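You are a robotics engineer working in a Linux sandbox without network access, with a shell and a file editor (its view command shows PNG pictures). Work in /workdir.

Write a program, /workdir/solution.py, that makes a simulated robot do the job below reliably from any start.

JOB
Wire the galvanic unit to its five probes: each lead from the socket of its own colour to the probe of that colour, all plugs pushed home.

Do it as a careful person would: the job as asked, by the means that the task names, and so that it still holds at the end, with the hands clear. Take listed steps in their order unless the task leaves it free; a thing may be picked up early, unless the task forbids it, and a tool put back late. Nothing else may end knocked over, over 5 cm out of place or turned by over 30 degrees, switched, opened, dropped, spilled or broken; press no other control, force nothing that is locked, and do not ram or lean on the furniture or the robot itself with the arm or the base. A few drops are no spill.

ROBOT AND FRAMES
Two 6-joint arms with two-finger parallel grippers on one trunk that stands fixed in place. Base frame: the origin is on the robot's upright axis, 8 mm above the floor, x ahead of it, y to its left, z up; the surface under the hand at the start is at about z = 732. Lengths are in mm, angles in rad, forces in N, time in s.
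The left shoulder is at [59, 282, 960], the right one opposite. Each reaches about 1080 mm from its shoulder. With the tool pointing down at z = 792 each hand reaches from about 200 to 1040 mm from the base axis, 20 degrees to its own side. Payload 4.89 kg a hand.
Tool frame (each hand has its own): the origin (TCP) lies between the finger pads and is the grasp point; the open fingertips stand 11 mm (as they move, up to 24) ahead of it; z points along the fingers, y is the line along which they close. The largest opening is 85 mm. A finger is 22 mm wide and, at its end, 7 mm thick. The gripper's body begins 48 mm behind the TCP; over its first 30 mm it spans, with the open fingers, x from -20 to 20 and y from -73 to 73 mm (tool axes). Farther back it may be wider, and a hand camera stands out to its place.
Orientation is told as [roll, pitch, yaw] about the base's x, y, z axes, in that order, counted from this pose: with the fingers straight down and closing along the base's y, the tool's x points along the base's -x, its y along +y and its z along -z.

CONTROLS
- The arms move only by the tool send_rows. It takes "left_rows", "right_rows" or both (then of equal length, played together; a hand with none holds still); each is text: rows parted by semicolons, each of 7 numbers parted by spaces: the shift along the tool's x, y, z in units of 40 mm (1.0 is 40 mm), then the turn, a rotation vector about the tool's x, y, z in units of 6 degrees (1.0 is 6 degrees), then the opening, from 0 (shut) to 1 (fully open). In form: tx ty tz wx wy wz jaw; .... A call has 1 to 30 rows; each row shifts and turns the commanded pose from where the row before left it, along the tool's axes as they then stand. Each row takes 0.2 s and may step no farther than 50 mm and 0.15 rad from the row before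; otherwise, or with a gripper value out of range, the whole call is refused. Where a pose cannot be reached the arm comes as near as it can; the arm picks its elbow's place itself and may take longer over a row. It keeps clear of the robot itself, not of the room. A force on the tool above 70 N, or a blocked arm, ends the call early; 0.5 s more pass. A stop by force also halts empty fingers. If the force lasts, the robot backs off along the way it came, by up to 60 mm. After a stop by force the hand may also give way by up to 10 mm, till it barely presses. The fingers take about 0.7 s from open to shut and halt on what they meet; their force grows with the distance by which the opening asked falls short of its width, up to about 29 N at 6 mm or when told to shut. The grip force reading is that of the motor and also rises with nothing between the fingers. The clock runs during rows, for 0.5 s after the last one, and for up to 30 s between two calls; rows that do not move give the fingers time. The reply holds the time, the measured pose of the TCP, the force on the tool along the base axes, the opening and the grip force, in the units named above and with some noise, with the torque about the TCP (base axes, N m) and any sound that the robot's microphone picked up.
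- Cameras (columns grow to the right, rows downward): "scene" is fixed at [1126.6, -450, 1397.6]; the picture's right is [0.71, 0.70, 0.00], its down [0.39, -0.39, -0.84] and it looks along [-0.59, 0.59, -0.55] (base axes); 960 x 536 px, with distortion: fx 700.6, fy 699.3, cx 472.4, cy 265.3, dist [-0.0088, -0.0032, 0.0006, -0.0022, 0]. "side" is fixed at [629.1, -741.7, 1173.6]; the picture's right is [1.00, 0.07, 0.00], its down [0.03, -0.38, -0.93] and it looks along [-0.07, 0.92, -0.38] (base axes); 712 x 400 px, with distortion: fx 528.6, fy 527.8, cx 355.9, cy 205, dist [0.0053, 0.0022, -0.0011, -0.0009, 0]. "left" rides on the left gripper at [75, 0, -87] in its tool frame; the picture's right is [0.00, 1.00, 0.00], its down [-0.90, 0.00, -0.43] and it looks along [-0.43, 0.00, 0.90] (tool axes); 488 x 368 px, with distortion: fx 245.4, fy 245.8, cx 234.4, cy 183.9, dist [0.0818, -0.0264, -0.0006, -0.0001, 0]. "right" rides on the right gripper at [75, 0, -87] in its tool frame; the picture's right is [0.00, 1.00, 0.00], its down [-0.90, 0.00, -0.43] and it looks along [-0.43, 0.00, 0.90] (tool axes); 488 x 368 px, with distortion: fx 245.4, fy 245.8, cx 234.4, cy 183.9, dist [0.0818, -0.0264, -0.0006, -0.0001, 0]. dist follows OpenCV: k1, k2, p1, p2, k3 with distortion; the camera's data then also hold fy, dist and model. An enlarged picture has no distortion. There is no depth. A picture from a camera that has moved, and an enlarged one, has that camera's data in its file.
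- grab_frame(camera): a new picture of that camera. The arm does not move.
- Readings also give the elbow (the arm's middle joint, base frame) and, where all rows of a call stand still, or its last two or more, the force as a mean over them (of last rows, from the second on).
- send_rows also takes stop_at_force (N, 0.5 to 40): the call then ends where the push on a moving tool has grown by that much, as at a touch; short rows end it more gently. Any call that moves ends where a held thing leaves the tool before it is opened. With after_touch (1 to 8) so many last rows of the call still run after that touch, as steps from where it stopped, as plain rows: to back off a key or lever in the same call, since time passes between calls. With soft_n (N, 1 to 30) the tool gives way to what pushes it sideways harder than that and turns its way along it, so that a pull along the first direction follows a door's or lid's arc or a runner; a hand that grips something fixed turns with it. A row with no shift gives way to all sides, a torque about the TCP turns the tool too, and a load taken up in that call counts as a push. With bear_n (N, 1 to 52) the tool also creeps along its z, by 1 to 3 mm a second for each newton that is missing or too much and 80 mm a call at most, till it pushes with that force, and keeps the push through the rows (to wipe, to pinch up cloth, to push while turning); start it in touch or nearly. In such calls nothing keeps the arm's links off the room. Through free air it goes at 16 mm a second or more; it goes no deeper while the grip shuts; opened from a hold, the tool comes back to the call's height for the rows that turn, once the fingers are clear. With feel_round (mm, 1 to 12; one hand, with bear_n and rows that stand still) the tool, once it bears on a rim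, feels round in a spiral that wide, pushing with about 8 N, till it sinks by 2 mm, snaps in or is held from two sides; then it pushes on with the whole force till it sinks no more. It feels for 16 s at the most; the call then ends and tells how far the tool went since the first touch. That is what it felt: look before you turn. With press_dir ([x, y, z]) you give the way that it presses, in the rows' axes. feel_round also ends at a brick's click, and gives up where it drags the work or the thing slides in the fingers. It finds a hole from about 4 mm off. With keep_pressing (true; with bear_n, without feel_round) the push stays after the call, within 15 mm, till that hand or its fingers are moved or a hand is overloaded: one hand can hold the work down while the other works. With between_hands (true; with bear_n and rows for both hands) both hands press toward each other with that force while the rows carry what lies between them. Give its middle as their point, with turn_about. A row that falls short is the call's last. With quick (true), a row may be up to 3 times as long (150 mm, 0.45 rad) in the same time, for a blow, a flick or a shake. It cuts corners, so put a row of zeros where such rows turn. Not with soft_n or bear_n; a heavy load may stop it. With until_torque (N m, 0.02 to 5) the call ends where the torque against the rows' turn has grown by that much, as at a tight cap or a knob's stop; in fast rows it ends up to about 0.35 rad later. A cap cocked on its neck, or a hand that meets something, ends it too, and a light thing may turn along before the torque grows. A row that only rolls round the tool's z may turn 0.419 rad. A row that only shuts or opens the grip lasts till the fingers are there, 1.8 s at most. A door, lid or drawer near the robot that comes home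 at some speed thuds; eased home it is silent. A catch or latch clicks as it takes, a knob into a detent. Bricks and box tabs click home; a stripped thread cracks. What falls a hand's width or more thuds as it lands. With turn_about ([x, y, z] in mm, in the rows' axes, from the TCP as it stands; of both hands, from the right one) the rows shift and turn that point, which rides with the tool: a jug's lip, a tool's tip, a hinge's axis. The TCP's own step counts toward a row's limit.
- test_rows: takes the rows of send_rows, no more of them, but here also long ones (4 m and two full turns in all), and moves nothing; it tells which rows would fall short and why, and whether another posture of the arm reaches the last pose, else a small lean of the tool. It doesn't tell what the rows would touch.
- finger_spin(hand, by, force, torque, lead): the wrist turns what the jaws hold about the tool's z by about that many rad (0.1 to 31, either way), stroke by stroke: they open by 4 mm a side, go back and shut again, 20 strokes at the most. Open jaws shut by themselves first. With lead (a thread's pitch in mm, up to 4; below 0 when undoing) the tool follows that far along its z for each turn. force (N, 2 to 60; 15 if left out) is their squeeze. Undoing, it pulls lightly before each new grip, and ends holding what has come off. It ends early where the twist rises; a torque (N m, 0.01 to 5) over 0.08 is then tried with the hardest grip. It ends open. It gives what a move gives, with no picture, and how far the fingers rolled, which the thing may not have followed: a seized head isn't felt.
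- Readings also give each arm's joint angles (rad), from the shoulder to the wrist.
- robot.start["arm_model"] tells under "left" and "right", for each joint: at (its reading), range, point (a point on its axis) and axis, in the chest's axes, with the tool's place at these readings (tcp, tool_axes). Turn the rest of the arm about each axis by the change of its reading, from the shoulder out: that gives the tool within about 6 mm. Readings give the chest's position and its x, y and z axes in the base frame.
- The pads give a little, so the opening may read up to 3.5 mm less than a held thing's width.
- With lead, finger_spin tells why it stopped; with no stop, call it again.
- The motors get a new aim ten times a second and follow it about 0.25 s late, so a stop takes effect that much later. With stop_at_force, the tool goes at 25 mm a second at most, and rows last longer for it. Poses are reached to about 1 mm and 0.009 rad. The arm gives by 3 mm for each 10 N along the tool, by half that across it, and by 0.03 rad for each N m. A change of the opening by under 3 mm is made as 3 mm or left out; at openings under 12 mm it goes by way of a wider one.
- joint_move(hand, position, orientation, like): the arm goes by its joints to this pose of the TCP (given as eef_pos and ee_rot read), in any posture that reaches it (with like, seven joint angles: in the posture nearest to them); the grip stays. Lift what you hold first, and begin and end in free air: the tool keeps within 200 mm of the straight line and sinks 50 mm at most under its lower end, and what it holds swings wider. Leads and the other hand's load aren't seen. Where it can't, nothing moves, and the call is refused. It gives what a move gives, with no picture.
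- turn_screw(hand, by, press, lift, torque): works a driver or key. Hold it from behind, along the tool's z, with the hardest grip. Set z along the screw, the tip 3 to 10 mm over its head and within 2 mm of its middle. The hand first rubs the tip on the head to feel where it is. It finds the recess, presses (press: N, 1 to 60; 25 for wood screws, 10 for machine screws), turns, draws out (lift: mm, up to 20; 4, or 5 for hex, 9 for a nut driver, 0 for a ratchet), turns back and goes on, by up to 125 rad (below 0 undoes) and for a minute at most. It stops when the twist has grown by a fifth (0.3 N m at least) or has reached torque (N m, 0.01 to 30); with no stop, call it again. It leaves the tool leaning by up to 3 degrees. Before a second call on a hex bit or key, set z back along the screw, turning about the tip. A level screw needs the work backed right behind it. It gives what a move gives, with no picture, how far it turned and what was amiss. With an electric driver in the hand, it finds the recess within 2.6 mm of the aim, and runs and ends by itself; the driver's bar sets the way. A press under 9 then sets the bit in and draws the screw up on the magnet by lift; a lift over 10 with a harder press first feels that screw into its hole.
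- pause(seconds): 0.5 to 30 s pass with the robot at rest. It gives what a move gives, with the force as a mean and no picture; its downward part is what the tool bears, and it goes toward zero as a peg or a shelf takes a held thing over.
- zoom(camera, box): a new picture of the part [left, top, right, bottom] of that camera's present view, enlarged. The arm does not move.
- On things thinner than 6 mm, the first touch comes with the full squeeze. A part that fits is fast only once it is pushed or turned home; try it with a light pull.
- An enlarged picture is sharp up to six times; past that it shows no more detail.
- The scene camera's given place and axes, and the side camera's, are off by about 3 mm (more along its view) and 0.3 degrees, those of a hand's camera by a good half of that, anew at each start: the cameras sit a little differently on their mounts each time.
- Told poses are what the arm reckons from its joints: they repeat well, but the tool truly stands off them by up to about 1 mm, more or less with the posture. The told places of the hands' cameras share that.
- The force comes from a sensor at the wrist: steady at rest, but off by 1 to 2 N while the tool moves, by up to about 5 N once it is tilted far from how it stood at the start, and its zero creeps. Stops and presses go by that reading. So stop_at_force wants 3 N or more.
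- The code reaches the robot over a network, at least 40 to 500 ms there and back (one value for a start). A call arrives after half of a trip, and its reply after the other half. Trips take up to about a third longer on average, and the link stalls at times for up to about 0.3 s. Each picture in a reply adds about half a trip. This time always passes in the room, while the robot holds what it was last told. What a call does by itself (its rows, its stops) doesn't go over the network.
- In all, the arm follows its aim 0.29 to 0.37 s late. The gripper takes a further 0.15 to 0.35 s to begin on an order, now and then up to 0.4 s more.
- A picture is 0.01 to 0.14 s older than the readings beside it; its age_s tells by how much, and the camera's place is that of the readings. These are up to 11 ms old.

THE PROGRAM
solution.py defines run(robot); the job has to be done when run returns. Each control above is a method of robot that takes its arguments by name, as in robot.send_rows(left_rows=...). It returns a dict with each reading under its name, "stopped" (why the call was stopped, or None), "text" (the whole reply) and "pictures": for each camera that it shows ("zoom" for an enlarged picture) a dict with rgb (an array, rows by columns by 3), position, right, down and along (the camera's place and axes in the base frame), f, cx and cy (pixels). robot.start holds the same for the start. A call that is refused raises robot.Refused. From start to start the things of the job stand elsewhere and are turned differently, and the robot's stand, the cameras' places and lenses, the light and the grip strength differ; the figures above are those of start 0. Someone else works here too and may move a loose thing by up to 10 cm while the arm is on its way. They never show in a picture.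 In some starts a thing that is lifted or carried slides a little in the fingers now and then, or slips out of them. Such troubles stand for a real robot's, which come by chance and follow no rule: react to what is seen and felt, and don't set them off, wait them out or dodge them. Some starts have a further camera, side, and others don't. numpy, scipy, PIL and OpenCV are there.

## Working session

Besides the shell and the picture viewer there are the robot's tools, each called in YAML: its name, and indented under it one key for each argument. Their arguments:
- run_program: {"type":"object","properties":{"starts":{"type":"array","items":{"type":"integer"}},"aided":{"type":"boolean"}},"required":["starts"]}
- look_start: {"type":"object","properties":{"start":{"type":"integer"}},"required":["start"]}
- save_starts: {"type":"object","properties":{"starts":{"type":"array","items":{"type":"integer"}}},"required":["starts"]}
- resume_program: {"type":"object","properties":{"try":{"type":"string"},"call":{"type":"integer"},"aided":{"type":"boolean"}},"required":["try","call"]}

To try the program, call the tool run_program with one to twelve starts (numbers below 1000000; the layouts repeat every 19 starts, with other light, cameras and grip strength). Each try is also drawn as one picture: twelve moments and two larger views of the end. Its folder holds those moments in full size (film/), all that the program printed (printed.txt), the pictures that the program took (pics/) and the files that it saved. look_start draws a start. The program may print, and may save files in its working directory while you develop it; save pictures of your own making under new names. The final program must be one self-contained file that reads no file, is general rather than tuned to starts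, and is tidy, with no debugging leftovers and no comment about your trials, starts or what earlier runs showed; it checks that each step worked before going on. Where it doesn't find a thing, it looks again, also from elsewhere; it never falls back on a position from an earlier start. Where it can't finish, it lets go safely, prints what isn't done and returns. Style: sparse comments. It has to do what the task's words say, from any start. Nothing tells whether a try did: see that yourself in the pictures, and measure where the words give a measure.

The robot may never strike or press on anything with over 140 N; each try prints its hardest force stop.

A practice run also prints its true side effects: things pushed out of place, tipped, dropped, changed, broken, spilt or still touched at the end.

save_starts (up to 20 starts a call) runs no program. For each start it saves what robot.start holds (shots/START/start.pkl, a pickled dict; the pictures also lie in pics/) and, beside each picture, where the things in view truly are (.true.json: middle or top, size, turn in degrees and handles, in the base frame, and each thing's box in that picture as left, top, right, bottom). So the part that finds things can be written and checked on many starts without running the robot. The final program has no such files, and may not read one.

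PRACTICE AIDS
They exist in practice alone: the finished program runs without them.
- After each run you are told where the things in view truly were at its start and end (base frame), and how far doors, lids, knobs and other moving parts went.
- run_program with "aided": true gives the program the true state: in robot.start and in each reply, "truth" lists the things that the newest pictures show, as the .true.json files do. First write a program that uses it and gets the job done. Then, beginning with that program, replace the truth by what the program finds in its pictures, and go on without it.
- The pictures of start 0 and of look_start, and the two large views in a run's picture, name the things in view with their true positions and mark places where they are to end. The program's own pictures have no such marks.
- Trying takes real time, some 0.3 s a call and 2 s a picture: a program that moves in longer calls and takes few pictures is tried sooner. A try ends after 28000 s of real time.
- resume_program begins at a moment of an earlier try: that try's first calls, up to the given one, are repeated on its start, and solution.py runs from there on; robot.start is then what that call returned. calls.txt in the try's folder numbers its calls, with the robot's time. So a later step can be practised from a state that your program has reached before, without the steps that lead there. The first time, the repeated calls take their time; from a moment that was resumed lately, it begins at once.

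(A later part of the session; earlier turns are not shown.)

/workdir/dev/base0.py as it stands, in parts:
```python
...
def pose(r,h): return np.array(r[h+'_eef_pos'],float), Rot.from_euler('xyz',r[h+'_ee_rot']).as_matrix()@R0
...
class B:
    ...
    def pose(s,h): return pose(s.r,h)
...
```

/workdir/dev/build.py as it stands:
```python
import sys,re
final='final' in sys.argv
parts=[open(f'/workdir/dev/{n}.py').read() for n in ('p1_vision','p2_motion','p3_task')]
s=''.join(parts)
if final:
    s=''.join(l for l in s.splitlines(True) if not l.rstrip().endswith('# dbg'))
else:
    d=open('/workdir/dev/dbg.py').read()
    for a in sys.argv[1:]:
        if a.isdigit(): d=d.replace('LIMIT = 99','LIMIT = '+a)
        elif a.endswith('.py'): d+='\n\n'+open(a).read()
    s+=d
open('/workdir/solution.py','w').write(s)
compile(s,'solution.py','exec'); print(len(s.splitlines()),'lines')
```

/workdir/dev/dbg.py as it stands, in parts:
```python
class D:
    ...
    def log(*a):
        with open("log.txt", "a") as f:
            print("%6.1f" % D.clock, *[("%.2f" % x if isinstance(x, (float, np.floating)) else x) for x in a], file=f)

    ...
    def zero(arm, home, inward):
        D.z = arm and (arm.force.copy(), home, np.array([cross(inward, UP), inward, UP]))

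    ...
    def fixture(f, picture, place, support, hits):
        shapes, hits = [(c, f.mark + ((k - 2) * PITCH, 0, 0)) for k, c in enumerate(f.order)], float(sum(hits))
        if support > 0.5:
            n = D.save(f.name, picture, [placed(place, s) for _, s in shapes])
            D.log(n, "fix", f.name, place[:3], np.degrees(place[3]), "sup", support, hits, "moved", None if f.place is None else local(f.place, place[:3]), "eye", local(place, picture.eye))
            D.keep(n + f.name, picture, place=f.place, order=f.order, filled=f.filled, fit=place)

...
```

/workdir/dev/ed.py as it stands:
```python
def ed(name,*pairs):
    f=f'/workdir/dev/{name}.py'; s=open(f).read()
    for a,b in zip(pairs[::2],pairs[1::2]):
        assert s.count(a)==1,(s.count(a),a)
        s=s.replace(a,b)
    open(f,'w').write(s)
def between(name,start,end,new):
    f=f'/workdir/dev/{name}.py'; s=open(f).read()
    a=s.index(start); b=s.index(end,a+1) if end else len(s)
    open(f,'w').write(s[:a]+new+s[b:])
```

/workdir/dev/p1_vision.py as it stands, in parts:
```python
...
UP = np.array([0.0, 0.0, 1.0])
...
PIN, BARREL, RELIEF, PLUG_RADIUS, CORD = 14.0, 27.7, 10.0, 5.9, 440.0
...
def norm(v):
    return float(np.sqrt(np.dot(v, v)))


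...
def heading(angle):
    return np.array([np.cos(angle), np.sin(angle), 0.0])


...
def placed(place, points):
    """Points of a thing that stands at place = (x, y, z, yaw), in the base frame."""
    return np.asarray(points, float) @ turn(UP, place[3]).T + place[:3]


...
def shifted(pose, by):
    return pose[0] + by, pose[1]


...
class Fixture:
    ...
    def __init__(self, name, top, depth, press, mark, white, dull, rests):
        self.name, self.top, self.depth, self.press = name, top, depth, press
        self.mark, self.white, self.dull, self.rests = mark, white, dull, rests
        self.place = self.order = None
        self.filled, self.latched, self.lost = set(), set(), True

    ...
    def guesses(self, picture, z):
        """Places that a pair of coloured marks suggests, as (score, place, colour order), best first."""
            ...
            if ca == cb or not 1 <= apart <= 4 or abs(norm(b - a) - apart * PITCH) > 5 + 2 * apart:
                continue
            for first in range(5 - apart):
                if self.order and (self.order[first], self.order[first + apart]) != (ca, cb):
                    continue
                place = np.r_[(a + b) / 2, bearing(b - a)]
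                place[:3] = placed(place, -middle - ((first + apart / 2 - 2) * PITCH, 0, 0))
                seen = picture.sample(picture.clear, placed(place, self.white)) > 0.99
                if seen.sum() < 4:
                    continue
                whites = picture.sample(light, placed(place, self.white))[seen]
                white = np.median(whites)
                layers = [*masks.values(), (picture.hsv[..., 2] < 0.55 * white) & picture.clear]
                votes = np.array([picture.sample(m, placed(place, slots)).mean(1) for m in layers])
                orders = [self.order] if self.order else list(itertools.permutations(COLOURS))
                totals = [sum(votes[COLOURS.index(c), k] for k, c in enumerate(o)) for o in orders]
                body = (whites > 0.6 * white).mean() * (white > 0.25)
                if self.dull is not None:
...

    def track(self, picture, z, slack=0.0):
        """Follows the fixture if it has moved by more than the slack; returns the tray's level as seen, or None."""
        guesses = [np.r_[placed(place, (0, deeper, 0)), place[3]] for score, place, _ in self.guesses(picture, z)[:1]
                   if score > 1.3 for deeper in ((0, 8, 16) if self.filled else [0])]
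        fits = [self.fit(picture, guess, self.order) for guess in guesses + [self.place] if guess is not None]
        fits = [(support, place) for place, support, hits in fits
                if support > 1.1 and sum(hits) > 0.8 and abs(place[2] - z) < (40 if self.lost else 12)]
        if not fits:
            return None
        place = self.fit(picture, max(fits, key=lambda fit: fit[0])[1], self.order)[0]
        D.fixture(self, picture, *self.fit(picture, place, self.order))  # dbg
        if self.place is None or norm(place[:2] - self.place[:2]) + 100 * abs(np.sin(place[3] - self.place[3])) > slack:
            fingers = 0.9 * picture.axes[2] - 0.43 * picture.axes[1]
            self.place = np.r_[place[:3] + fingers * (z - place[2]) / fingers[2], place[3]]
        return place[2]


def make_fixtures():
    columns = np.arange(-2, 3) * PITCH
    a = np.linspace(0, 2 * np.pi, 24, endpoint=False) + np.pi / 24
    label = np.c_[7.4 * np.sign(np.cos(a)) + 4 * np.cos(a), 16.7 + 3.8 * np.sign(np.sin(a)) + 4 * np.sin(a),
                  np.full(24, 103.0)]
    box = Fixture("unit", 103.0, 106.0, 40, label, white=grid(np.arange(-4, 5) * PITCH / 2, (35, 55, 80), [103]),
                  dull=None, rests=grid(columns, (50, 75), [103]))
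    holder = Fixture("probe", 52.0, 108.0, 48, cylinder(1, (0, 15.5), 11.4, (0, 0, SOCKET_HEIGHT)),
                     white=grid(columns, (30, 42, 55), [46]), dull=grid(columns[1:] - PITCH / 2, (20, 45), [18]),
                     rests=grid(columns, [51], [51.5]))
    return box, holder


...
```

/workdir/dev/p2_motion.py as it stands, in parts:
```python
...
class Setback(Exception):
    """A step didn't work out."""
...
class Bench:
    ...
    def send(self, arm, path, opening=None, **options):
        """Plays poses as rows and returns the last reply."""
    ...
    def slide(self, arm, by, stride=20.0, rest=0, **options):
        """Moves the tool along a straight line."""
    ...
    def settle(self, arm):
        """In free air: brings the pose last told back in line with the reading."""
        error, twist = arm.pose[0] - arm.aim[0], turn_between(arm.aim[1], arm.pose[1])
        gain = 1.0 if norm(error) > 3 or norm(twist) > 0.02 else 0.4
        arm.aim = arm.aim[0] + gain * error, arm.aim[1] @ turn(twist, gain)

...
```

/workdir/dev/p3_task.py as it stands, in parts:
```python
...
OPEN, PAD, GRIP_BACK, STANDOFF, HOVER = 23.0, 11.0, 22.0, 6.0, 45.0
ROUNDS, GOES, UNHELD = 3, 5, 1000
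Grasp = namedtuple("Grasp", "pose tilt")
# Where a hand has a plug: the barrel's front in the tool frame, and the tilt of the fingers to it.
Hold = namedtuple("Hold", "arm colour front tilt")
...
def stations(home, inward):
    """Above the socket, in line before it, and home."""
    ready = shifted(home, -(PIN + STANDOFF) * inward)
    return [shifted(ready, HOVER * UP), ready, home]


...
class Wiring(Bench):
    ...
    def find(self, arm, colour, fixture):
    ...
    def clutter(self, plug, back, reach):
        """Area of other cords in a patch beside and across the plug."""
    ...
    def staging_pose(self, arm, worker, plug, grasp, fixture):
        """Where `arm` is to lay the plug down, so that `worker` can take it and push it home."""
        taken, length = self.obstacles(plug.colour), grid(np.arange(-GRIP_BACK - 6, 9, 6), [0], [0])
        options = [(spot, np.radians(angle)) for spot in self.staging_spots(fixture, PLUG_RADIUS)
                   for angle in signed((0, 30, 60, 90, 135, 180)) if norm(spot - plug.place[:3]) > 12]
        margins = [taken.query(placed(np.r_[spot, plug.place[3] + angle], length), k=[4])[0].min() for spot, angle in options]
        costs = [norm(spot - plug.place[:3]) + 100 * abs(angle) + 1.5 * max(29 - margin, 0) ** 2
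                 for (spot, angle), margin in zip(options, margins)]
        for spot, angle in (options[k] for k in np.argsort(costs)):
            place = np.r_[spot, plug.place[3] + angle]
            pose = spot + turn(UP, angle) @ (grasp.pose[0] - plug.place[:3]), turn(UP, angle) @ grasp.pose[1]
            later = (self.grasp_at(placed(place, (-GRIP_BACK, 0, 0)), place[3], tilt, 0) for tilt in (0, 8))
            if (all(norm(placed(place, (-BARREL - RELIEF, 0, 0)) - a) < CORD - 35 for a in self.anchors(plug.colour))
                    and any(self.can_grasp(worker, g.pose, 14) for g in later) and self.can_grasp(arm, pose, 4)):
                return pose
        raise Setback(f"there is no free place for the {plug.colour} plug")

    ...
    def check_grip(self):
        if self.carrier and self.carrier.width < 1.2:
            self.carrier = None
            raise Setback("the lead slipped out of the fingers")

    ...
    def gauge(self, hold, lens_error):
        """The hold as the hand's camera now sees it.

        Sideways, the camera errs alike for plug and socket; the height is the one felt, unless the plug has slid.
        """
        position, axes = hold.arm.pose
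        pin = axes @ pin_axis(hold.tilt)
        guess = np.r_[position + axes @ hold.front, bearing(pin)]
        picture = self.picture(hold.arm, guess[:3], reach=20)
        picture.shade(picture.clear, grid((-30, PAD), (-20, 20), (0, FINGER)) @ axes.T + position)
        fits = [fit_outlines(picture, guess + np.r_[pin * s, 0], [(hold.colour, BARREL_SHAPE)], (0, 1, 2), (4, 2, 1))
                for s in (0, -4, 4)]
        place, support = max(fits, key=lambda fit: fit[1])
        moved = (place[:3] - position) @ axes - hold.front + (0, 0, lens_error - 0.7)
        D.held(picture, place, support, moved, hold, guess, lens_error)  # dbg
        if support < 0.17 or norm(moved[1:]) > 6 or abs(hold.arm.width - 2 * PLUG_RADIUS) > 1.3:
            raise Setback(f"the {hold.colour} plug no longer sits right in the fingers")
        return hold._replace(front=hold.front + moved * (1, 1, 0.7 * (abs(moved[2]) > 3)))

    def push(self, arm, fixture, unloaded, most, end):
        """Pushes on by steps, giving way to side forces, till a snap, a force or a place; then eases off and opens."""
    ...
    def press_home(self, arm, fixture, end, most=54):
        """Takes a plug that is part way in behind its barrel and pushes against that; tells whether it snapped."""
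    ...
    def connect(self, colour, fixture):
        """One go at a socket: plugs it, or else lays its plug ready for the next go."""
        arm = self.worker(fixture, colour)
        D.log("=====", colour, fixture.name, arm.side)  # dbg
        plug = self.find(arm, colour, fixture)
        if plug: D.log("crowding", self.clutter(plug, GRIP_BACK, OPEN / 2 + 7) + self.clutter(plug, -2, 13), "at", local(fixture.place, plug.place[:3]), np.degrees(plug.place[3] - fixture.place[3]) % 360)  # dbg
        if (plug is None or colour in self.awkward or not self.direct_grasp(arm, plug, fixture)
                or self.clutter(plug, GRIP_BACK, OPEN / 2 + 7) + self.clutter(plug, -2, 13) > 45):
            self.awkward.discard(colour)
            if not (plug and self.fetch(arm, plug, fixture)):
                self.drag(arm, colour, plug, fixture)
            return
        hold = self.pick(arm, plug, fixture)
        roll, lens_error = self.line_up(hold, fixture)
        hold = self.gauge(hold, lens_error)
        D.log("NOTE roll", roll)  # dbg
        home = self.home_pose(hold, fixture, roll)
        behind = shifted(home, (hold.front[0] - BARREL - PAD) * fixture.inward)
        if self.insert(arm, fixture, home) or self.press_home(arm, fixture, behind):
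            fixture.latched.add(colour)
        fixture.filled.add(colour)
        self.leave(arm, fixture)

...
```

```bash
cd /workdir; awk '$1>220 && $1<236' runs/015_start46/log.txt | cut -c1-190; grep touch runs/015_start46/log.txt | grep level
```

```text
 221.0   - r 7 [818.7 281.4 876.2] err [  2.0   2.6 -34.3] F [ 2.4  0.2 -0.5] w 0.00 
 221.0 ===== blue unit right
 225.3   - r 12 [680.8 -84.3 931.8] err [-0.9 -0.4  0.1] F [-0.3  0.6 -0.2] w 85.10 
 225.3 d023 fix unit [608.0  20.3 743.9] 43.02 sup 3.00 3.00 moved [ 0.2  6.2 -1.6] eye [ -68.5 -125.0  292.2]
 225.3 d024 overview [649.4 -75.9 751.4] 217.57 s 1.40
 225.3 crowding 0 at [-35.1 -92.4   5.9] 174.58
 227.7   - r 5 [672.3 -58.3 830.4] err [-0.4  0.2  0.2] F [ 0.4 -0.4  0.4] w 23.60 
 227.7 d025 hover [650.5 -75.5 751.4] 218.23 s 1.50
 229.0   - r 2 [670.4 -59.8 789.4] err [-0.9  0.1  0.5] F [ 0.2 -0.1  0.8] w 23.60 
 231.4   - r 25 [669.1 -60.9 754.4] err [-1.1  0.7 19.9] F [-0.7  1.2  2.8] w 23.90 STOP
 231.4 touch right 749.42 level 745.52
 232.4   - r 1 [669.1 -60.9 775.0] err [-0.7  0.6  0.3] F [-0.5  0.8  1.9] w 23.60 
 232.4 TROUBLE the blue plug does not lie free on the tray
 234.0   - r 4 [673.2 -57.6 835.0] err [-0.7 -0.1 -0.3] F [ 0.5 -0.3 -0.3] w 23.60 
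 234.0 ===== blue unit right
  33.4 touch right 745.33 level 745.94
  94.5 touch left 745.62 level 745.33
 174.2 touch left 745.52 level 745.47
 231.4 touch right 749.42 level 745.52
 250.1 touch right 745.30 level 745.52
 273.1 touch right 745.52 level 745.52
 331.5 touch right 745.32 level 745.52
 387.2 touch left 745.52 level 745.52
 448.8 touch left 745.75 level 745.52
 505.1 touch right 745.62 level 745.52
 568.5 touch right 745.52 level 745.52
 655.2 touch left 745.73 level 745.52
 677.7 touch left 745.33 level 745.52
```

```bash
cd /workdir/dev; python3 - <<'E'
from ed import *
between('p3_task','    def insert(self','    def press_home(', '''    def enters(self, arm, inward, home, unloaded):
        """Moves the pin gently on from before the socket; tells whether it went into the hole."""
        self.slide(arm, STANDOFF * inward, stride=2.5)
        for _ in range(7):
            self.slide(arm, 1.5 * inward, stride=1, rest=3)
            if PIN + (arm.pose[0] - home[0]) @ inward > 3.5:
                return True
            if (unloaded - arm.force) @ inward > 8.5:
                break
        return False

    def insert(self, arm, fixture, home):
        """Feels the pin into its socket and pushes as hard as the grip allows; tells whether it snapped home."""
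        inward, across = fixture.inward, heading(fixture.place[3])
        hover, ready, _ = stations(home, inward)
        self.settle(arm)
        self.send(arm, arm.between(arm.aim, ready, 20) + [ready] * 3)
        unloaded = arm.force
        D.zero(arm, home, inward)  # dbg
        for aside, rise in POKES:
            self.check_grip()
            start = shifted(ready, aside * across + rise * UP)
            if aside or rise:
                self.send(arm, [start] * 3)
            self.send(arm, [shifted(start, 0.6 * (start[0] - arm.pose[0]))])
            if self.enters(arm, inward, home, unloaded):
                return self.push(arm, fixture, unloaded, 18.5, home[0] + 3 * inward)
            D.log("MISS")  # dbg
            self.slide(arm, inward * ((ready[0] - arm.aim[0]) @ inward), stride=4)
        self.slide(arm, -5 * inward)
        self.slide(arm, hover[0] - ready[0])
        raise Setback("the pin did not find its socket")

''')
E
grep -n "  \. cmd -5" ../runs/015_start59/log.txt | cut -c1-100 | head -20
```

```text
430: 792.9   . cmd -5.6 at [ 0.1 -5.6 -1.2] F [0.0 0.7 0.0] w 11.90 P [ 7.1  1.9 38.8] 
433: 797.3   . cmd -5.6 at [-0.1 -5.7 -3.6] F [-0.3  0.7  0.3] w 11.90 P [ 7.7  1.6 39.4] 
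436: 801.5   . cmd -5.6 at [-0.2 -5.4  0.8] F [-0.2  0.5 -0.3] w 11.60 P [ 7.4  1.1 38.8] 
439: 806.2   . cmd -5.6 at [ 2.0 -5.1 -0.5] F [0.2 0.2 0.0] w 11.90 P [ 8.3  1.7 39.4] 
442: 810.6   . cmd -5.6 at [-2.0 -5.2 -1.5] F [0.5 0.5 0.0] w 11.60 P [ 7.6  0.8 39.2] 
445: 814.9   . cmd -5.6 at [ 0.5 -5.3 -5.0] F [-0.3  0.9 -0.3] w 11.60 P [ 7.0  1.6 39.0] 
448: 819.4   . cmd -5.6 at [ 0.5 -5.9  4.2] F [ 0.2  0.1 -0.4] w 11.60 P [ 6.8  1.1 39.2] 
485: 889.3   . cmd -5.8 at [ 0.1 -5.5 -0.7] F [-0.3  0.3  0.3] w 11.90 P [ 5.2 -1.7 40.2] 
488: 893.6   . cmd -5.8 at [-0.4 -5.3 -3.0] F [0.1 0.1 0.2] w 11.90 P [ 4.6 -2.0 39.9] 
```

```bash
cd /workdir/dev; python3 - <<'E'
from ed import *
between('p3_task','    def enters(self','    def press_home(', '''    def enters(self, arm, start, inward, unloaded):
        """Moves the pin gently on from before the socket, and back if it meets the rim; tells whether it went in."""
        self.check_grip()
        self.send(arm, [shifted(start, way * inward) for way in (0, 0, 1.5, 3, 3)])
        line = start[0] + 0.8 * (arm.aim[0] - arm.pose[0])
        for way in STANDOFF + np.arange(2, 12, 1.6):
            self.slide(arm, line + way * inward - arm.aim[0], stride=1.2, rest=3)
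            if (arm.pose[0] - start[0]) @ inward > STANDOFF + 3.5:
                return True
            if (unloaded - arm.force) @ inward > 8.5:
                break
        D.log("MISS")  # dbg
        self.slide(arm, start[0] - arm.aim[0], stride=4)
        return False

    def insert(self, arm, fixture, home):
        """Feels the pin into its socket and pushes as hard as the grip allows; tells whether it snapped home."""
        inward, across = fixture.inward, heading(fixture.place[3])
        hover, ready, _ = stations(home, inward)
        self.settle(arm)
        self.send(arm, arm.between(arm.aim, ready, 20) + [ready] * 3)
        unloaded = arm.force
        D.zero(arm, home, inward)  # dbg
        if any(self.enters(arm, shifted(ready, aside * across + rise * UP), inward, unloaded) for aside, rise in POKES):
            return self.push(arm, fixture, unloaded, 18.5, home[0] + 3 * inward)
        self.slide(arm, -5 * inward)
        self.slide(arm, hover[0] - ready[0])
        raise Setback("the pin did not find its socket")

''')
ed('p3_task','''ROUNDS, GOES, UNHELD = 3, 5, 1000
''','''ROUNDS, GOES, UNHELD = 3, 5, 1000
POKES = ((0, 0), (0, 2), (0, -2), (1.8, 1), (-1.8, 1), (1.8, -1), (-1.8, -1), (0, 4), (0, -4))
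''',
"the height is the one felt, unless the plug has slid.","the height is the one felt, unless the plug has sunk.",
"0.7 * (abs(moved[2]) > 3)","0.7 * (moved[2] > 3.5)",
'''        plug = self.find(arm, colour, fixture)
''','''        tolerated = np.inf if colour in self.laid else 45
        plug = self.find(arm, colour, fixture)
''',
"self.clutter(plug, -2, 13) > 45):","self.clutter(plug, -2, 13) > tolerated):",
"costs = [norm(spot - plug.place[:3]) + 100","costs = [norm(spot - placed(plug.place, (20, 0, 0))) + 100",
)
ed('p1_vision','''        self.place = self.order = None
''','''        self.place = self.order = self.neighbour = None
''',
'''        guesses = [np.r_[placed(place, (0, deeper, 0)), place[3]] for score, place, _ in self.guesses(picture, z)[:1]
''','''        guesses = [np.r_[placed(place, (0, deeper, 0)), place[3]] for score, place, _ in self.guesses(picture, z)[:1]
''',
'''                if seen.sum() < 4:
''','''                if seen.sum() < 4 or not self.neighbour.lost and norm(place[:2] - self.neighbour.place[:2]) < 170:
''',
'''        fits = [(support, place) for place, support, hits in fits
                if support > 1.1 and sum(hits) > 0.8 and abs(place[2] - z) < (40 if self.lost else 12)]
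''','''        fits = [(support, place) for place, support, hits in fits if abs(place[2] - z) < (40 if self.lost else 12)
                and min(support, sum(hits) + 0.3) > (1.1 if self.shift(place) < 30 else 2.2)]
''',
'''        if self.place is None or norm(place[:2] - self.place[:2]) + 100 * abs(np.sin(place[3] - self.place[3])) > slack:
''','''        if self.shift(place) > slack:
''',
'''    def track(self, picture''','''    def shift(self, place):
        if self.place is None:
            return np.inf
        return norm(place[:2] - self.place[:2]) + 100 * norm(heading(place[3]) - heading(self.place[3]))

    def track(self, picture''',
'''    return box, holder
''','''    box.neighbour, holder.neighbour = holder, box
    return box, holder
''')
E
cd ..; grep -h " fix " runs/01[045]*/log.txt | awk '{for(i=1;i<=NF;i++) if($i=="sup"){s=$(i+1);h=$(i+2)}; m=(s<h+0.3?s:h+0.3); k=$4" "sprintf("%.1f",int(m*5)/5); c[k]++} END{for(k in c) print k,c[k]}' | sort; grep -h " fix " runs/01[045]*/log.txt | grep None | cut -c1-120
```

```text
probe 1.0 2
probe 1.2 6
probe 1.4 22
probe 1.6 42
probe 1.8 24
probe 2.0 9
probe 2.2 10
probe 2.4 5
probe 2.6 12
probe 2.8 11
probe 3.0 6
probe 3.2 17
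probe 3.4 18
probe 3.6 14
probe 3.8 12
probe 4.0 15
probe 4.2 24
probe 4.4 18
probe 4.6 7
unit 1.0 1
unit 1.2 6
unit 1.4 14
unit 1.6 20
unit 1.8 28
unit 2.0 20
unit 2.2 15
unit 2.4 5
unit 2.6 13
unit 2.8 56
unit 3.0 74
unit 3.2 13
unit 3.4 8
unit 3.6 19
unit 3.8 4
unit 4.0 5
unit 4.2 1
unit 4.4 2
unit 4.6 2
unit 4.8 4
unit 5.0 7
   4.9 d001 fix probe [761.6 177.6 750.2] 45.66 sup 4.35 4.05 moved None eye [ -5.0   3.0 302.6]
  10.7 d002 fix unit [552.0 -39.2 744.5] 45.38 sup 4.72 4.49 moved None eye [  1.8   4.3 358.5]
   3.8 d001 fix probe [764.7 189.8 761.6] 47.97 sup 3.51 4.72 moved None eye [  9.1  38.9 290.7]
   7.7 d002 fix unit [563.2 -32.9 761.1] 47.70 sup 3.54 3.42 moved None eye [-50.1  11.5 354.0]
   4.5 d001 fix probe [828.8 220.4 751.7] 42.92 sup 4.51 4.80 moved None eye [  4.2   7.1 300.5]
   9.0 d002 fix unit [608.7  16.1 750.9] 42.98 sup 5.00 4.51 moved None eye [ -1.0  10.3 354.7]
   3.9 d001 fix probe [775.0  83.0 748.4] 41.46 sup 4.49 4.82 moved None eye [ -1.4   7.6 304.2]
   7.8 d002 fix unit [ 548.3 -112.6  751.3] 41.55 sup 3.66 4.13 moved None eye [ -4.8   5.8 350.2]
   4.0 d001 fix probe [821.1 149.5 749.9] 50.00 sup 4.49 4.66 moved None eye [  3.6  13.6 302.8]
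   7.8 d002 fix unit [630.5 -80.5 752.7] 49.69 sup 4.30 3.43 moved None eye [ -3.9  17.0 350.5]
   4.0 d001 fix probe [797.6 149.6 761.8] 37.13 sup 4.29 4.44 moved None eye [  2.4  13.3 290.6]
   8.3 d002 fix unit [556.7 -32.4 755.8] 37.19 sup 4.92 4.13 moved None eye [ -0.7   3.2 359.0]
   4.5 d001 fix probe [828.8 220.4 751.7] 42.92 sup 4.51 4.80 moved None eye [  4.2   7.1 300.5]
   9.1 d002 fix unit [608.6  16.1 750.9] 42.98 sup 4.97 4.62 moved None eye [ -0.9   9.5 354.7]
   3.3 d001 fix probe [596.2  65.8 750.1] 138.20 sup 4.67 4.49 moved None eye [  2.9  13.6 302.2]
  28.0 d002 fix unit [ 818.3 -136.8  751.0] 137.74 sup 4.72 3.65 moved None eye [ 15.4   7.0 353.0]
   4.3 d001 fix probe [498.4 611.8 748.5] 86.47 sup 4.43 4.78 moved None eye [  4.5   4.2 303.7]
   9.6 d002 fix unit [480.6 312.5 747.5] 86.58 sup 4.75 5.00 moved None eye [  7.2   7.0 354.3]
   4.5 d001 fix probe [569.3  30.0 743.2] 127.26 sup 4.44 4.52 moved None eye [  0.6  19.5 309.0]
  12.5 d002 fix unit [ 747.3 -212.8  736.5] 127.47 sup 4.25 4.50 moved None eye [-14.1 -65.3 360.4]
   3.1 d001 fix probe [487.5 606.0 751.1] 86.53 sup 4.34 4.13 moved None eye [  0.8   1.5 301.2]
   6.8 d002 fix unit [468.8 306.8 750.0] 86.42 sup 4.51 4.74 moved None eye [ -0.9   3.0 354.9]
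   3.7 d001 fix probe [828.3 220.5 746.7] 43.09 sup 4.28 4.23 moved None eye [  3.5   8.0 306.0]
   9.8 d002 fix unit [608.5  16.4 745.9] 43.12 sup 5.00 4.59 moved None eye [  2.9   8.1 354.9]
   4.5 d001 fix probe [597.7  66.6 749.2] 137.88 sup 4.70 4.35 moved None eye [  0.3   9.8 303.3]
  12.6 d002 fix unit [ 817.8 -133.8  748.2] 137.91 sup 4.36 3.39 moved None eye [ -8.3   2.1 354.7]
```

```bash
cd /workdir; grep " fix " runs/01[045]*/log.txt | awk '{for(i=1;i<=NF;i++) if($i=="sup"){s=$(i+1);h=$(i+2)}; m=(s<h+0.3?s:h+0.3); if(m<1.4) print}' | cut -c1-170; python3 dev/build.py; nproc; free -g | head -2
```

```text
runs/010_start20/log.txt: 551.0 d050 fix unit [551.7 -37.9 747.3] 45.14 sup 1.42 1.07 moved [1.2 1.1 2.4] eye [ 91.4  20.6 196.7]
runs/010_start20/log.txt: 567.2 d051 fix unit [551.6 -38.2 747.1] 45.24 sup 1.53 1.00 moved [-0.3 -0.4  2.2] eye [ 90.8  21.1 197.4]
runs/010_start27/log.txt: 535.5 d062 fix probe [828.7 220.1 751.5] 42.99 sup 1.34 2.00 moved [ 0.3 -0.7  2.6] eye [-147.9  -58.2  287.8]
runs/014_start40/log.txt: 329.8 d039 fix probe [600.2  67.6 753.8] 140.26 sup 1.24 1.78 moved [-1.8 -4.0  3.5] eye [-136.1 -203.2  287.3]
runs/014_start40/log.txt:1360.4 d133 fix probe [604.5  67.1 753.2] 135.40 sup 1.11 1.80 moved [-4.3 -6.2  3.0] eye [-270.6 -158.8  287.3]
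runs/015_start59/log.txt:  32.1 d007 fix unit [ 816.2 -137.7  746.4] 137.68 sup 1.38 1.75 moved [-1.6  4.2 -1.8] eye [  20.7 -167.0  292.2]
runs/015_start59/log.txt: 243.3 d027 fix unit [ 817.7 -136.1  747.6] 137.76 sup 2.08 1.05 moved [-0.7  3.5 -2.5] eye [ -64.8 -127.5  293.2]
runs/015_start59/log.txt: 561.3 d056 fix probe [ 862.0 -161.5  751.3] 135.44 sup 1.22 1.37 moved [-348.4   -7.5    1.2] eye [ 39.9 -52.5 288.0]
runs/015_start59/log.txt: 631.2 d062 fix unit [ 820.3 -139.6  750.3] 135.77 sup 1.75 1.00 moved [-5.1  4.6  0.1] eye [105.5  21.8 198.2]
runs/015_start59/log.txt: 642.6 d063 fix unit [ 820.6 -140.1  749.4] 135.83 sup 1.72 1.00 moved [-0.6  0.0 -0.7] eye [107.0  22.3 199.9]
runs/015_start59/log.txt: 703.1 d065 fix unit [ 817.4 -142.5  742.8] 135.86 sup 1.11 1.42 moved [ 0.6  4.0 -7.4] eye [  65.6 -129.3  298.2]
runs/015_start59/log.txt: 703.1 d066 fix probe [ 864.0 -162.0  745.8] 136.03 sup 1.15 1.34 moved [-1.5 -1.1 -4.4] eye [ 112.3 -111.2  295.2]
runs/015_start59/log.txt: 847.3 d078 fix probe [ 864.0 -162.5  744.9] 136.03 sup 1.28 1.36 moved [-1.8 -0.7 -5.2] eye [ 114.1 -113.3  295.4]
runs/015_start59/log.txt: 935.6 d087 fix probe [ 863.4 -165.5  740.5] 135.41 sup 1.21 1.44 moved [-3.5  1.8 -9.5] eye [ 66.3 -62.6 293.6]
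runs/015_start59/log.txt: 938.4 d090 fix probe [ 862.5 -160.2  751.7] 135.48 sup 1.36 1.32 moved [ 0.8 -1.3  1.8] eye [ 34.1 -45.2 288.8]
1521 lines
2
               total        used        free      shared  buff/cache   available
Mem:               3           0           3           0           0           3
```

```bash
cd /workdir/dev; python3 - <<'E'
from ed import *
ed('p1_vision',"> (1.1 if self.shift(place) < 30 else 2.2)]","> min(0.75 + 0.045 * self.shift(place), 2.2)]")
E
cd ..; python3 dev/build.py
```

```text
1521 lines
```

run_program:
  starts: [27,71,91,100]

```text
start 27: the program ran to its end; ended at 1236 s after 712 calls; force stops 0; side effects: none; picture: runs/016_start27/film.png
truly, at the start (base frame, mm): yellow lead middle [879.0, 4.0, 751.0]; yellow plug middle [701.0, -163.0, 755.0], turned -48.0 degrees; yellow plug middle [1058.0, 169.0, 755.0], turned 134.0 degrees; black lead middle [798.0, -27.0, 751.0]; black plug middle [621.0, -194.0, 755.0], turned 156.0 degrees; black plug middle [978.0, 138.0, 755.0], turned -54.0 degrees; red lead middle [834.0, 52.0, 751.0]; red plug middle [657.0, -116.0, 755.0], turned 134.0 degrees; red plug middle [1015.0, 216.0, 755.0], turned -48.0 degrees; blue lead middle [753.0, 22.0, 751.0]; blue plug middle [575.0, -145.0, 755.0], turned -48.0 degrees; blue plug middle [932.0, 187.0, 755.0], turned 134.0 degrees; green lead middle [789.0, 100.0, 751.0]; green plug middle [612.0, -67.0, 755.0], turned 156.0 degrees; green plug middle [969.0, 265.0, 755.0], turned -54.0 degrees; galvanic unit middle [573.0, 54.0, 800.0], turned 43.0 degrees
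truly, at the end (base frame, mm): yellow lead middle [810.0, 73.0, 772.0]; yellow plug middle [622.0, -24.0, 789.0], turned 62.0 degrees; yellow plug middle [873.0, 258.0, 789.0], turned -125.0 degrees; black lead middle [860.0, 80.0, 764.0]; black plug middle [700.0, 90.0, 789.0], turned 55.0 degrees; black plug middle [835.0, 228.0, 789.0], turned 48.0 degrees; red lead middle [776.0, 4.0, 765.0]; red plug middle [596.0, -61.0, 789.0], turned 57.0 degrees; red plug middle [805.0, 193.0, 789.0], turned 49.0 degrees; blue lead middle [848.0, 108.0, 765.0]; blue plug middle [674.0, 52.0, 789.0], turned 58.0 degrees; blue plug middle [894.0, 297.0, 789.0], turned -5.0 degrees; green lead middle [820.0, 47.0, 766.0]; green plug middle [648.0, 14.0, 789.0], turned 60.0 degrees; green plug middle [775.0, 158.0, 789.0], turned 49.0 degrees; galvanic unit middle [595.0, 51.0, 800.0], turned 55.0 degrees
the yellow plug does not lie free on the tray
All plugs are home.

start 71: the program ran to its end; ended at 837 s after 438 calls; force stops 0; side effects: none; picture: runs/016_start71/film.png
truly, at the start (base frame, mm): yellow lead middle [682.0, 492.0, 748.0]; yellow plug middle [669.0, 248.0, 752.0], turned -4.0 degrees; yellow plug middle [697.0, 735.0, 752.0], turned 177.0 degrees; black lead middle [645.0, 414.0, 748.0]; black plug middle [632.0, 170.0, 752.0], turned -160.0 degrees; black plug middle [661.0, 657.0, 752.0], turned -10.0 degrees; red lead middle [617.0, 496.0, 748.0]; red plug middle [605.0, 252.0, 752.0], turned 177.0 degrees; red plug middle [633.0, 739.0, 752.0], turned -4.0 degrees; blue lead middle [579.0, 418.0, 748.0]; blue plug middle [565.0, 174.0, 752.0], turned -4.0 degrees; blue plug middle [594.0, 661.0, 752.0], turned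 177.0 degrees; green lead middle [551.0, 499.0, 748.0]; green plug middle [538.0, 256.0, 752.0], turned -160.0 degrees; green plug middle [566.0, 743.0, 752.0], turned -10.0 degrees; galvanic unit middle [427.0, 316.0, 797.0], turned 87.0 degrees
truly, at the end (base frame, mm): yellow lead middle [567.0, 460.0, 778.0]; yellow plug middle [488.0, 269.0, 786.0], turned -95.0 degrees; yellow plug middle [512.0, 660.0, 786.0], turned 70.0 degrees; black lead middle [622.0, 499.0, 762.0]; black plug middle [497.0, 406.0, 786.0], turned -118.0 degrees; black plug middle [509.0, 614.0, 786.0], turned -63.0 degrees; red lead middle [584.0, 389.0, 762.0]; red plug middle [486.0, 223.0, 786.0], turned -94.0 degrees; red plug middle [506.0, 568.0, 786.0], turned 85.0 degrees; blue lead middle [588.0, 520.0, 761.0]; blue plug middle [494.0, 360.0, 786.0], turned 108.0 degrees; blue plug middle [514.0, 706.0, 786.0], turned -56.0 degrees; green lead middle [604.0, 450.0, 763.0]; green plug middle [491.0, 314.0, 786.0], turned -95.0 degrees; green plug middle [504.0, 522.0, 786.0], turned 87.0 degrees; galvanic unit middle [427.0, 318.0, 797.0], turned 87.0 degrees
All plugs are home.

start 91: the program ran to its end; ended at 803 s after 442 calls; force stops 0; side effects: none; picture: runs/016_start91/film.png
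truly, at the start (base frame, mm): yellow lead middle [788.0, 57.0, 749.0]; yellow plug middle [936.0, -137.0, 753.0], turned 37.0 degrees; yellow plug middle [641.0, 252.0, 753.0], turned -142.0 degrees; black lead middle [810.0, -26.0, 749.0]; black plug middle [959.0, -220.0, 753.0], turned -120.0 degrees; black plug middle [664.0, 169.0, 753.0], turned 30.0 degrees; red lead middle [735.0, 18.0, 749.0]; red plug middle [885.0, -175.0, 753.0], turned -142.0 degrees; red plug middle [590.0, 213.0, 753.0], turned 37.0 degrees; blue lead middle [757.0, -66.0, 749.0]; blue plug middle [905.0, -260.0, 753.0], turned 37.0 degrees; blue plug middle [610.0, 128.0, 753.0], turned -142.0 degrees; green lead middle [683.0, -22.0, 749.0]; green plug middle [832.0, -216.0, 753.0], turned -120.0 degrees; green plug middle [536.0, 173.0, 753.0], turned 30.0 degrees; galvanic unit middle [708.0, -242.0, 798.0], turned 127.0 degrees
truly, at the end (base frame, mm): yellow lead middle [724.0, -42.0, 776.0]; yellow plug middle [787.0, -240.0, 787.0], turned 129.0 degrees; yellow plug middle [550.0, 72.0, 787.0], turned 127.0 degrees; black lead middle [739.0, 23.0, 765.0]; black plug middle [704.0, -130.0, 787.0], turned 128.0 degrees; black plug middle [578.0, 35.0, 787.0], turned -32.0 degrees; red lead middle [781.0, -85.0, 763.0]; red plug middle [815.0, -277.0, 787.0], turned 130.0 degrees; red plug middle [606.0, -1.0, 787.0], turned 124.0 degrees; blue lead middle [699.0, 19.0, 763.0]; blue plug middle [732.0, -167.0, 787.0], turned 129.0 degrees; blue plug middle [522.0, 109.0, 787.0], turned 119.0 degrees; green lead middle [755.0, -27.0, 763.0]; green plug middle [759.0, -204.0, 787.0], turned 130.0 degrees; green plug middle [634.0, -38.0, 787.0], turned 127.0 degrees;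 galvanic unit middle [708.0, -243.0, 798.0], turned 127.0 degrees
All plugs are home.

start 100: the program ran to its end; ended at 780 s after 442 calls; force stops 0; side effects: none; picture: runs/016_start100/film.png
truly, at the start (base frame, mm): yellow lead middle [821.0, -21.0, 760.0]; yellow plug middle [658.0, -202.0, 764.0], turned -43.0 degrees; yellow plug middle [985.0, 160.0, 764.0], turned 138.0 degrees; black lead middle [743.0, -58.0, 760.0]; black plug middle [581.0, -240.0, 764.0], turned 161.0 degrees; black plug middle [908.0, 122.0, 764.0], turned -49.0 degrees; red lead middle [772.0, 23.0, 760.0]; red plug middle [610.0, -159.0, 764.0], turned 138.0 degrees; red plug middle [938.0, 203.0, 764.0], turned -43.0 degrees; blue lead middle [694.0, -14.0, 760.0]; blue plug middle [531.0, -195.0, 764.0], turned -43.0 degrees; blue plug middle [858.0, 167.0, 764.0], turned 138.0 degrees; green lead middle [723.0, 68.0, 760.0]; green plug middle [561.0, -114.0, 764.0], turned 161.0 degrees; green plug middle [888.0, 248.0, 764.0], turned -49.0 degrees; galvanic unit middle [512.0, 3.0, 810.0], turned 48.0 degrees
truly, at the end (base frame, mm): yellow lead middle [711.0, 25.0, 791.0]; yellow plug middle [530.0, -74.0, 798.0], turned -133.0 degrees; yellow plug middle [792.0, 217.0, 798.0], turned 48.0 degrees; black lead middle [778.0, 22.0, 774.0]; black plug middle [622.0, 28.0, 798.0], turned 49.0 degrees; black plug middle [762.0, 183.0, 798.0], turned 47.0 degrees; red lead middle [681.0, -40.0, 774.0]; red plug middle [499.0, -109.0, 798.0], turned -161.0 degrees; red plug middle [731.0, 148.0, 798.0], turned 47.0 degrees; blue lead middle [767.0, 59.0, 774.0]; blue plug middle [591.0, -6.0, 798.0], turned 50.0 degrees; blue plug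 middle [823.0, 251.0, 798.0], turned 46.0 degrees; green lead middle [733.0, -4.0, 776.0]; green plug middle [560.0, -40.0, 798.0], turned -133.0 degrees; green plug middle [700.0, 114.0, 798.0], turned 47.0 degrees; probe holder middle [712.0, 227.0, 785.0], turned 48.0 degrees
All plugs are home.
```

```bash
cd /workdir; python3 dev/summ.py runs/016_start* | cut -c1-260; grep -E "=====|press " runs/016_start27/log.txt
```

```text
## runs/016_start100
  18 gre u R t5 s0.38 [0.3 1.1 0.7] e-1.7 r5 |d12.9 F16 (2,-0) ok
  88 gre p L t5 s0.32 [-0.7  0.2 -0.8] e-1.9 r20 |d10.3 F19 (-0,-0) no BEHIND |d10.9 F33 (0,-3) ok
 184 blu p L t5 s0.33 [-0.6  0.2 -1.2] e-2.8 r15 |d15.0 F20 (1,-0) ok
 258 blu u R t5 s0.36 [0.6 1.2 1.0] e-1.3 r5 |d12.8 F15 (1,0) ok
 323 red u R t5 s0.38 [1.2 1.0 0.8] e-0.7 r-5 |d13.7 F17 (0,-1) ok
 395 red p L t5 s0.32 [-0.8 -0.0 -0.1] e-1.5 r20 |d10.5 F20 (1,-0) no BEHIND |d10.6 F26 (0,0) ok
 480 bla p L t5 s0.39 [ 2.0 -0.2 -1.1] e-1.3 r15 |d14.5 F21 (2,-1) ok
 553 bla u R t5 s0.36 [-0.4  1.2  0.9] e-0.9 r5 |d13.0 F12 (-1,0) ok
 621 yel u R t5 s0.34 [0.1 1.1 0.0] e-1.5 r5 |d13.7 F20 (-1,0) ok
 692 yel p L t5 s0.30 [-1.4 -0.2 -1.2] e-1.4 r15 |d13.6 F13 (-0,0) ok  SEAT 0.1 0.1 0.1 0.1 0.1  SEAT 0.0 0.1 0.3 0.2 0.3
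## runs/016_start27
  22 gre u R t5 s0.33 [-0.6 -1.9  0.4] e-0.4 r5 |d13.6 F19 (1,-1) ok
  89 gre p L t5 s0.30 [ 0.6 -0.2 -1.3] e2.1 r20 |d14.2 F18 (-1,0) ok
 161 blu p L t5 s0.31 [ 0.5 -0.4 -0.6] e1.2 r0 |d14.6 F19 (1,1) ok
 233 blu u R t5 s0.37 [ 1.7 -1.9  1.0] e0.3 r5 |d12.7 F17 (-0,-0) ok
 298 red u R t5 s0.38 [ 2.2 -2.0 -0.0] e-0.3 r-5 |d14.2 F20 (-1,1) ok
 369 red p L t5 s0.30 [ 1.1 -0.5 -2.1] e1.9 r20 |d15.4 F24 (-1,-1) ok
 437 bla p L t5 s0.32 [ 1.2 -0.3 -1.1] e2.4 r15 |d14.5 F22 (-1,1) ok
 511 bla u R t5 s0.34 [-0.2 -2.1  0.7] e0.5 r5 |d12.7 F10 (0,-0) ok
 575 yel u R t5 s0.38 [ 1.4 -2.3  0.9] e-0.2 r5 |d11.0 F21 (0,-0) no BEHIND |d9.1 F25 (1,0) ok
 661 yel p L fetch left back 14 tilt 40 by [ 7.5 54.8  0.0] 60.00
 708 yel p L crowd72 fetch left back 14 tilt -10 by [-86.3  50.9   0.0] 30.00
 746 yel p L crowd8 !!yellow plug does not lie free on the
 763 yel p L crowd28 fetch left back 14 tilt 0 by [-94.8  -0.6   0.0] 0.00
 796 yel p L t5 s0.31 [-0.1 -0.3 -3.4] e2.0 r10 MISS MISS MISS MISS MISS MISS MISS |d4.8 F20 (-0,-1) no BEHIND |d24.7 F45 (-1,-0) no  SEAT -2.6 -2.5 -2.6 -2.6 -2.5  SEAT -0.3 0.3(s0.49 c1.00) 0.3 0.1 -0.3
 976 red u R BEHIND |d15.3 F33 (-1,-2) no
1026 yel u R BEHIND |d11.8 F30 (1,-1) no
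1073 gre u R BEHIND |d11.4 F30 (-0,-0) no
1120 blu u R BEHIND |d11.0 F31 (0,-1) no
1167 bla u R BEHIND |d12.8 F31 (-0,1) no  SEAT 0.2 0.3 0.3 0.3 0.1  SEAT -0.1 -0.5(s0.48 c1.00) -0.0 -0.0 -0.1
## runs/016_start71
  31 gre u L t5 s0.41 [ 1.4 -0.3  1.0] e-2.8 r5 |d13.8 F22 (0,0) ok
  99 gre p L t5 s0.34 [-1.7 -0.3  0.8] e-2.3 r30 |d13.0 F17 (0,1) ok
 177 blu p L t5 s0.32 [-2.3 -0.4  1.0] e-2.8 r0 |d13.3 F23 (-0,0) ok
 262 blu u L t5 s0.38 [ 0.6 -0.2  1.8] e-1.9 r10 |d10.7 F20 (0,-0) no BEHIND |d9.5 F28 (0,-1) ok
 357 red u L t5 s0.34 [-0.7 -0.4  2.0] e-1.1 r25 |d13.9 F22 (-0,-0) ok
 446 red p L t5 s0.34 [-1.2 -0.4  0.6] e-2.1 r20 |d14.1 F16 (-1,1) ok
 516 bla p L t5 s0.35 [-0.6 -0.3  0.3] e-2.4 r0 |d13.3 F14 (-1,-0) ok
 593 bla u L t5 s0.35 [-0.7 -0.3  0.1] e-2.4 r10 |d13.4 F15 (1,-1) ok
 669 yel u L t5 s0.35 [-1.0 -0.5  1.5] e-2.4 r5 |d12.1 F13 (1,1) ok
 742 yel p L t5 s0.31 [-2.0 -0.3 -0.1] e-2.2 r0 |d14.7 F21 (1,-0) ok  SEAT 0.3 0.3 0.3 0.2 0.1  SEAT 0.1 -0.2 0.4 -0.1 0.2
## runs/016_start91
  20 gre u R t5 s0.31 [ 1.5 -0.5  1.0] e5.4 r-10 |d13.3 F23 (1,-1) ok
  90 gre p L t5 s0.30 [ 1.7 -0.3  0.1] e5.0 r15 |d11.7 F20 (0,-1) no BEHIND |d9.3 F22 (0,-0) ok
 180 blu p L t5 s0.30 [ 1.8 -0.3 -0.2] e4.6 r0 |d14.8 F19 (-1,-1) ok
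 248 blu u R t5 s0.34 [ 2.9 -0.3  0.8] e5.0 r-10 |d9.9 F20 (-0,-1) no BEHIND |d9.4 F30 (-1,0) ok
 335 red u R t5 s0.30 [ 1.3 -0.2 -0.1] e5.1 r-10 |d13.4 F14 (-1,-0) ok
 409 red p L t5 s0.29 [ 1.7 -0.3  0.5] e5.0 r-15 |d14.3 F18 (-1,1) ok
 480 bla p L t5 s0.35 [ 3.9 -0.0 -0.1] e5.0 r0 |d12.5 F20 (1,0) no BEHIND |d7.4 F18 (0,1) ok
 572 bla u R t5 s0.28 [ 1.5 -0.4 -0.6] e5.0 r-25 |d14.0 F16 (-1,-1) ok
 639 yel u R t5 s0.29 [ 2.1 -0.4 -0.3] e5.2 r-10 |d13.4 F17 (0,1) ok
 712 yel p L t5 s0.34 [ 2.7 -0.4 -0.7] e4.8 r15 |d15.0 F18 (0,-1) ok  SEAT 0.2 0.2 0.3 0.3 0.3  SEAT 0.1 0.0 -0.1 0.0 0.1
  21.8 ===== green unit right
  52.9 press left [-45.1  78.3 127.6] z [-0.1 -0.4 -0.9] met -1.53
  88.6 ===== green probe left
 128.2 press right [-96.6  55.6  76.8] z [ 0.4 -0.4 -0.8] met 0.36
 161.2 ===== blue probe left
 196.8 press right [36.9 51.0 75.9] z [ 0.7  0.0 -0.7] met 1.03
 232.7 ===== blue unit right
 264.1 press left [  0.9  78.3 127.6] z [-0.1 -0.4 -0.9] met -1.36
 298.2 ===== red unit right
 333.2 press left [-43.0  73.3 127.6] z [-0.3  0.2 -0.9] met -1.61
 368.8 ===== red probe left
 398.9 press right [-50.6  55.6  76.8] z [ 0.4 -0.4 -0.8] met 0.21
 437.0 ===== black probe left
 474.8 press right [-6.3 52.7 76.8] z [ 0.6 -0.2 -0.8] met 0.61
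 511.3 ===== black unit right
 542.4 press left [ 46.9  78.3 127.6] z [-0.1 -0.4 -0.9] met -1.21
 574.6 ===== yellow unit right
 608.2 press left [-91.1  78.3 127.6] z [-0.1 -0.4 -0.9] met -1.41
 661.4 ===== yellow probe left
 708.0 ===== yellow probe left
 745.6 ===== yellow probe left
 762.7 ===== yellow probe left
 796.0 ===== yellow probe left
 834.1 press right [-6.9 51.0 75.4] z [ 0.5 -0.0 -0.9] met -1.29
 975.7 ===== red unit right again
 990.1 press left [-42.7  74.1 127.6] z [-0.4  0.1 -0.9] met -1.41
1025.9 ===== yellow unit right again
1041.4 press left [-89.5  77.5 127.6] z [-0.3 -0.3 -0.9] met -1.31
1073.2 ===== green unit right again
1088.5 press left [-43.5  77.5 127.6] z [-0.3 -0.3 -0.9] met -1.21
1120.1 ===== blue unit right again
1135.4 press left [  2.5  77.5 127.6] z [-0.3 -0.3 -0.9] met -1.31
1167.4 ===== black unit right again
1182.3 press left [ 48.5  77.5 127.6] z [-0.3 -0.3 -0.9] met -1.11
```

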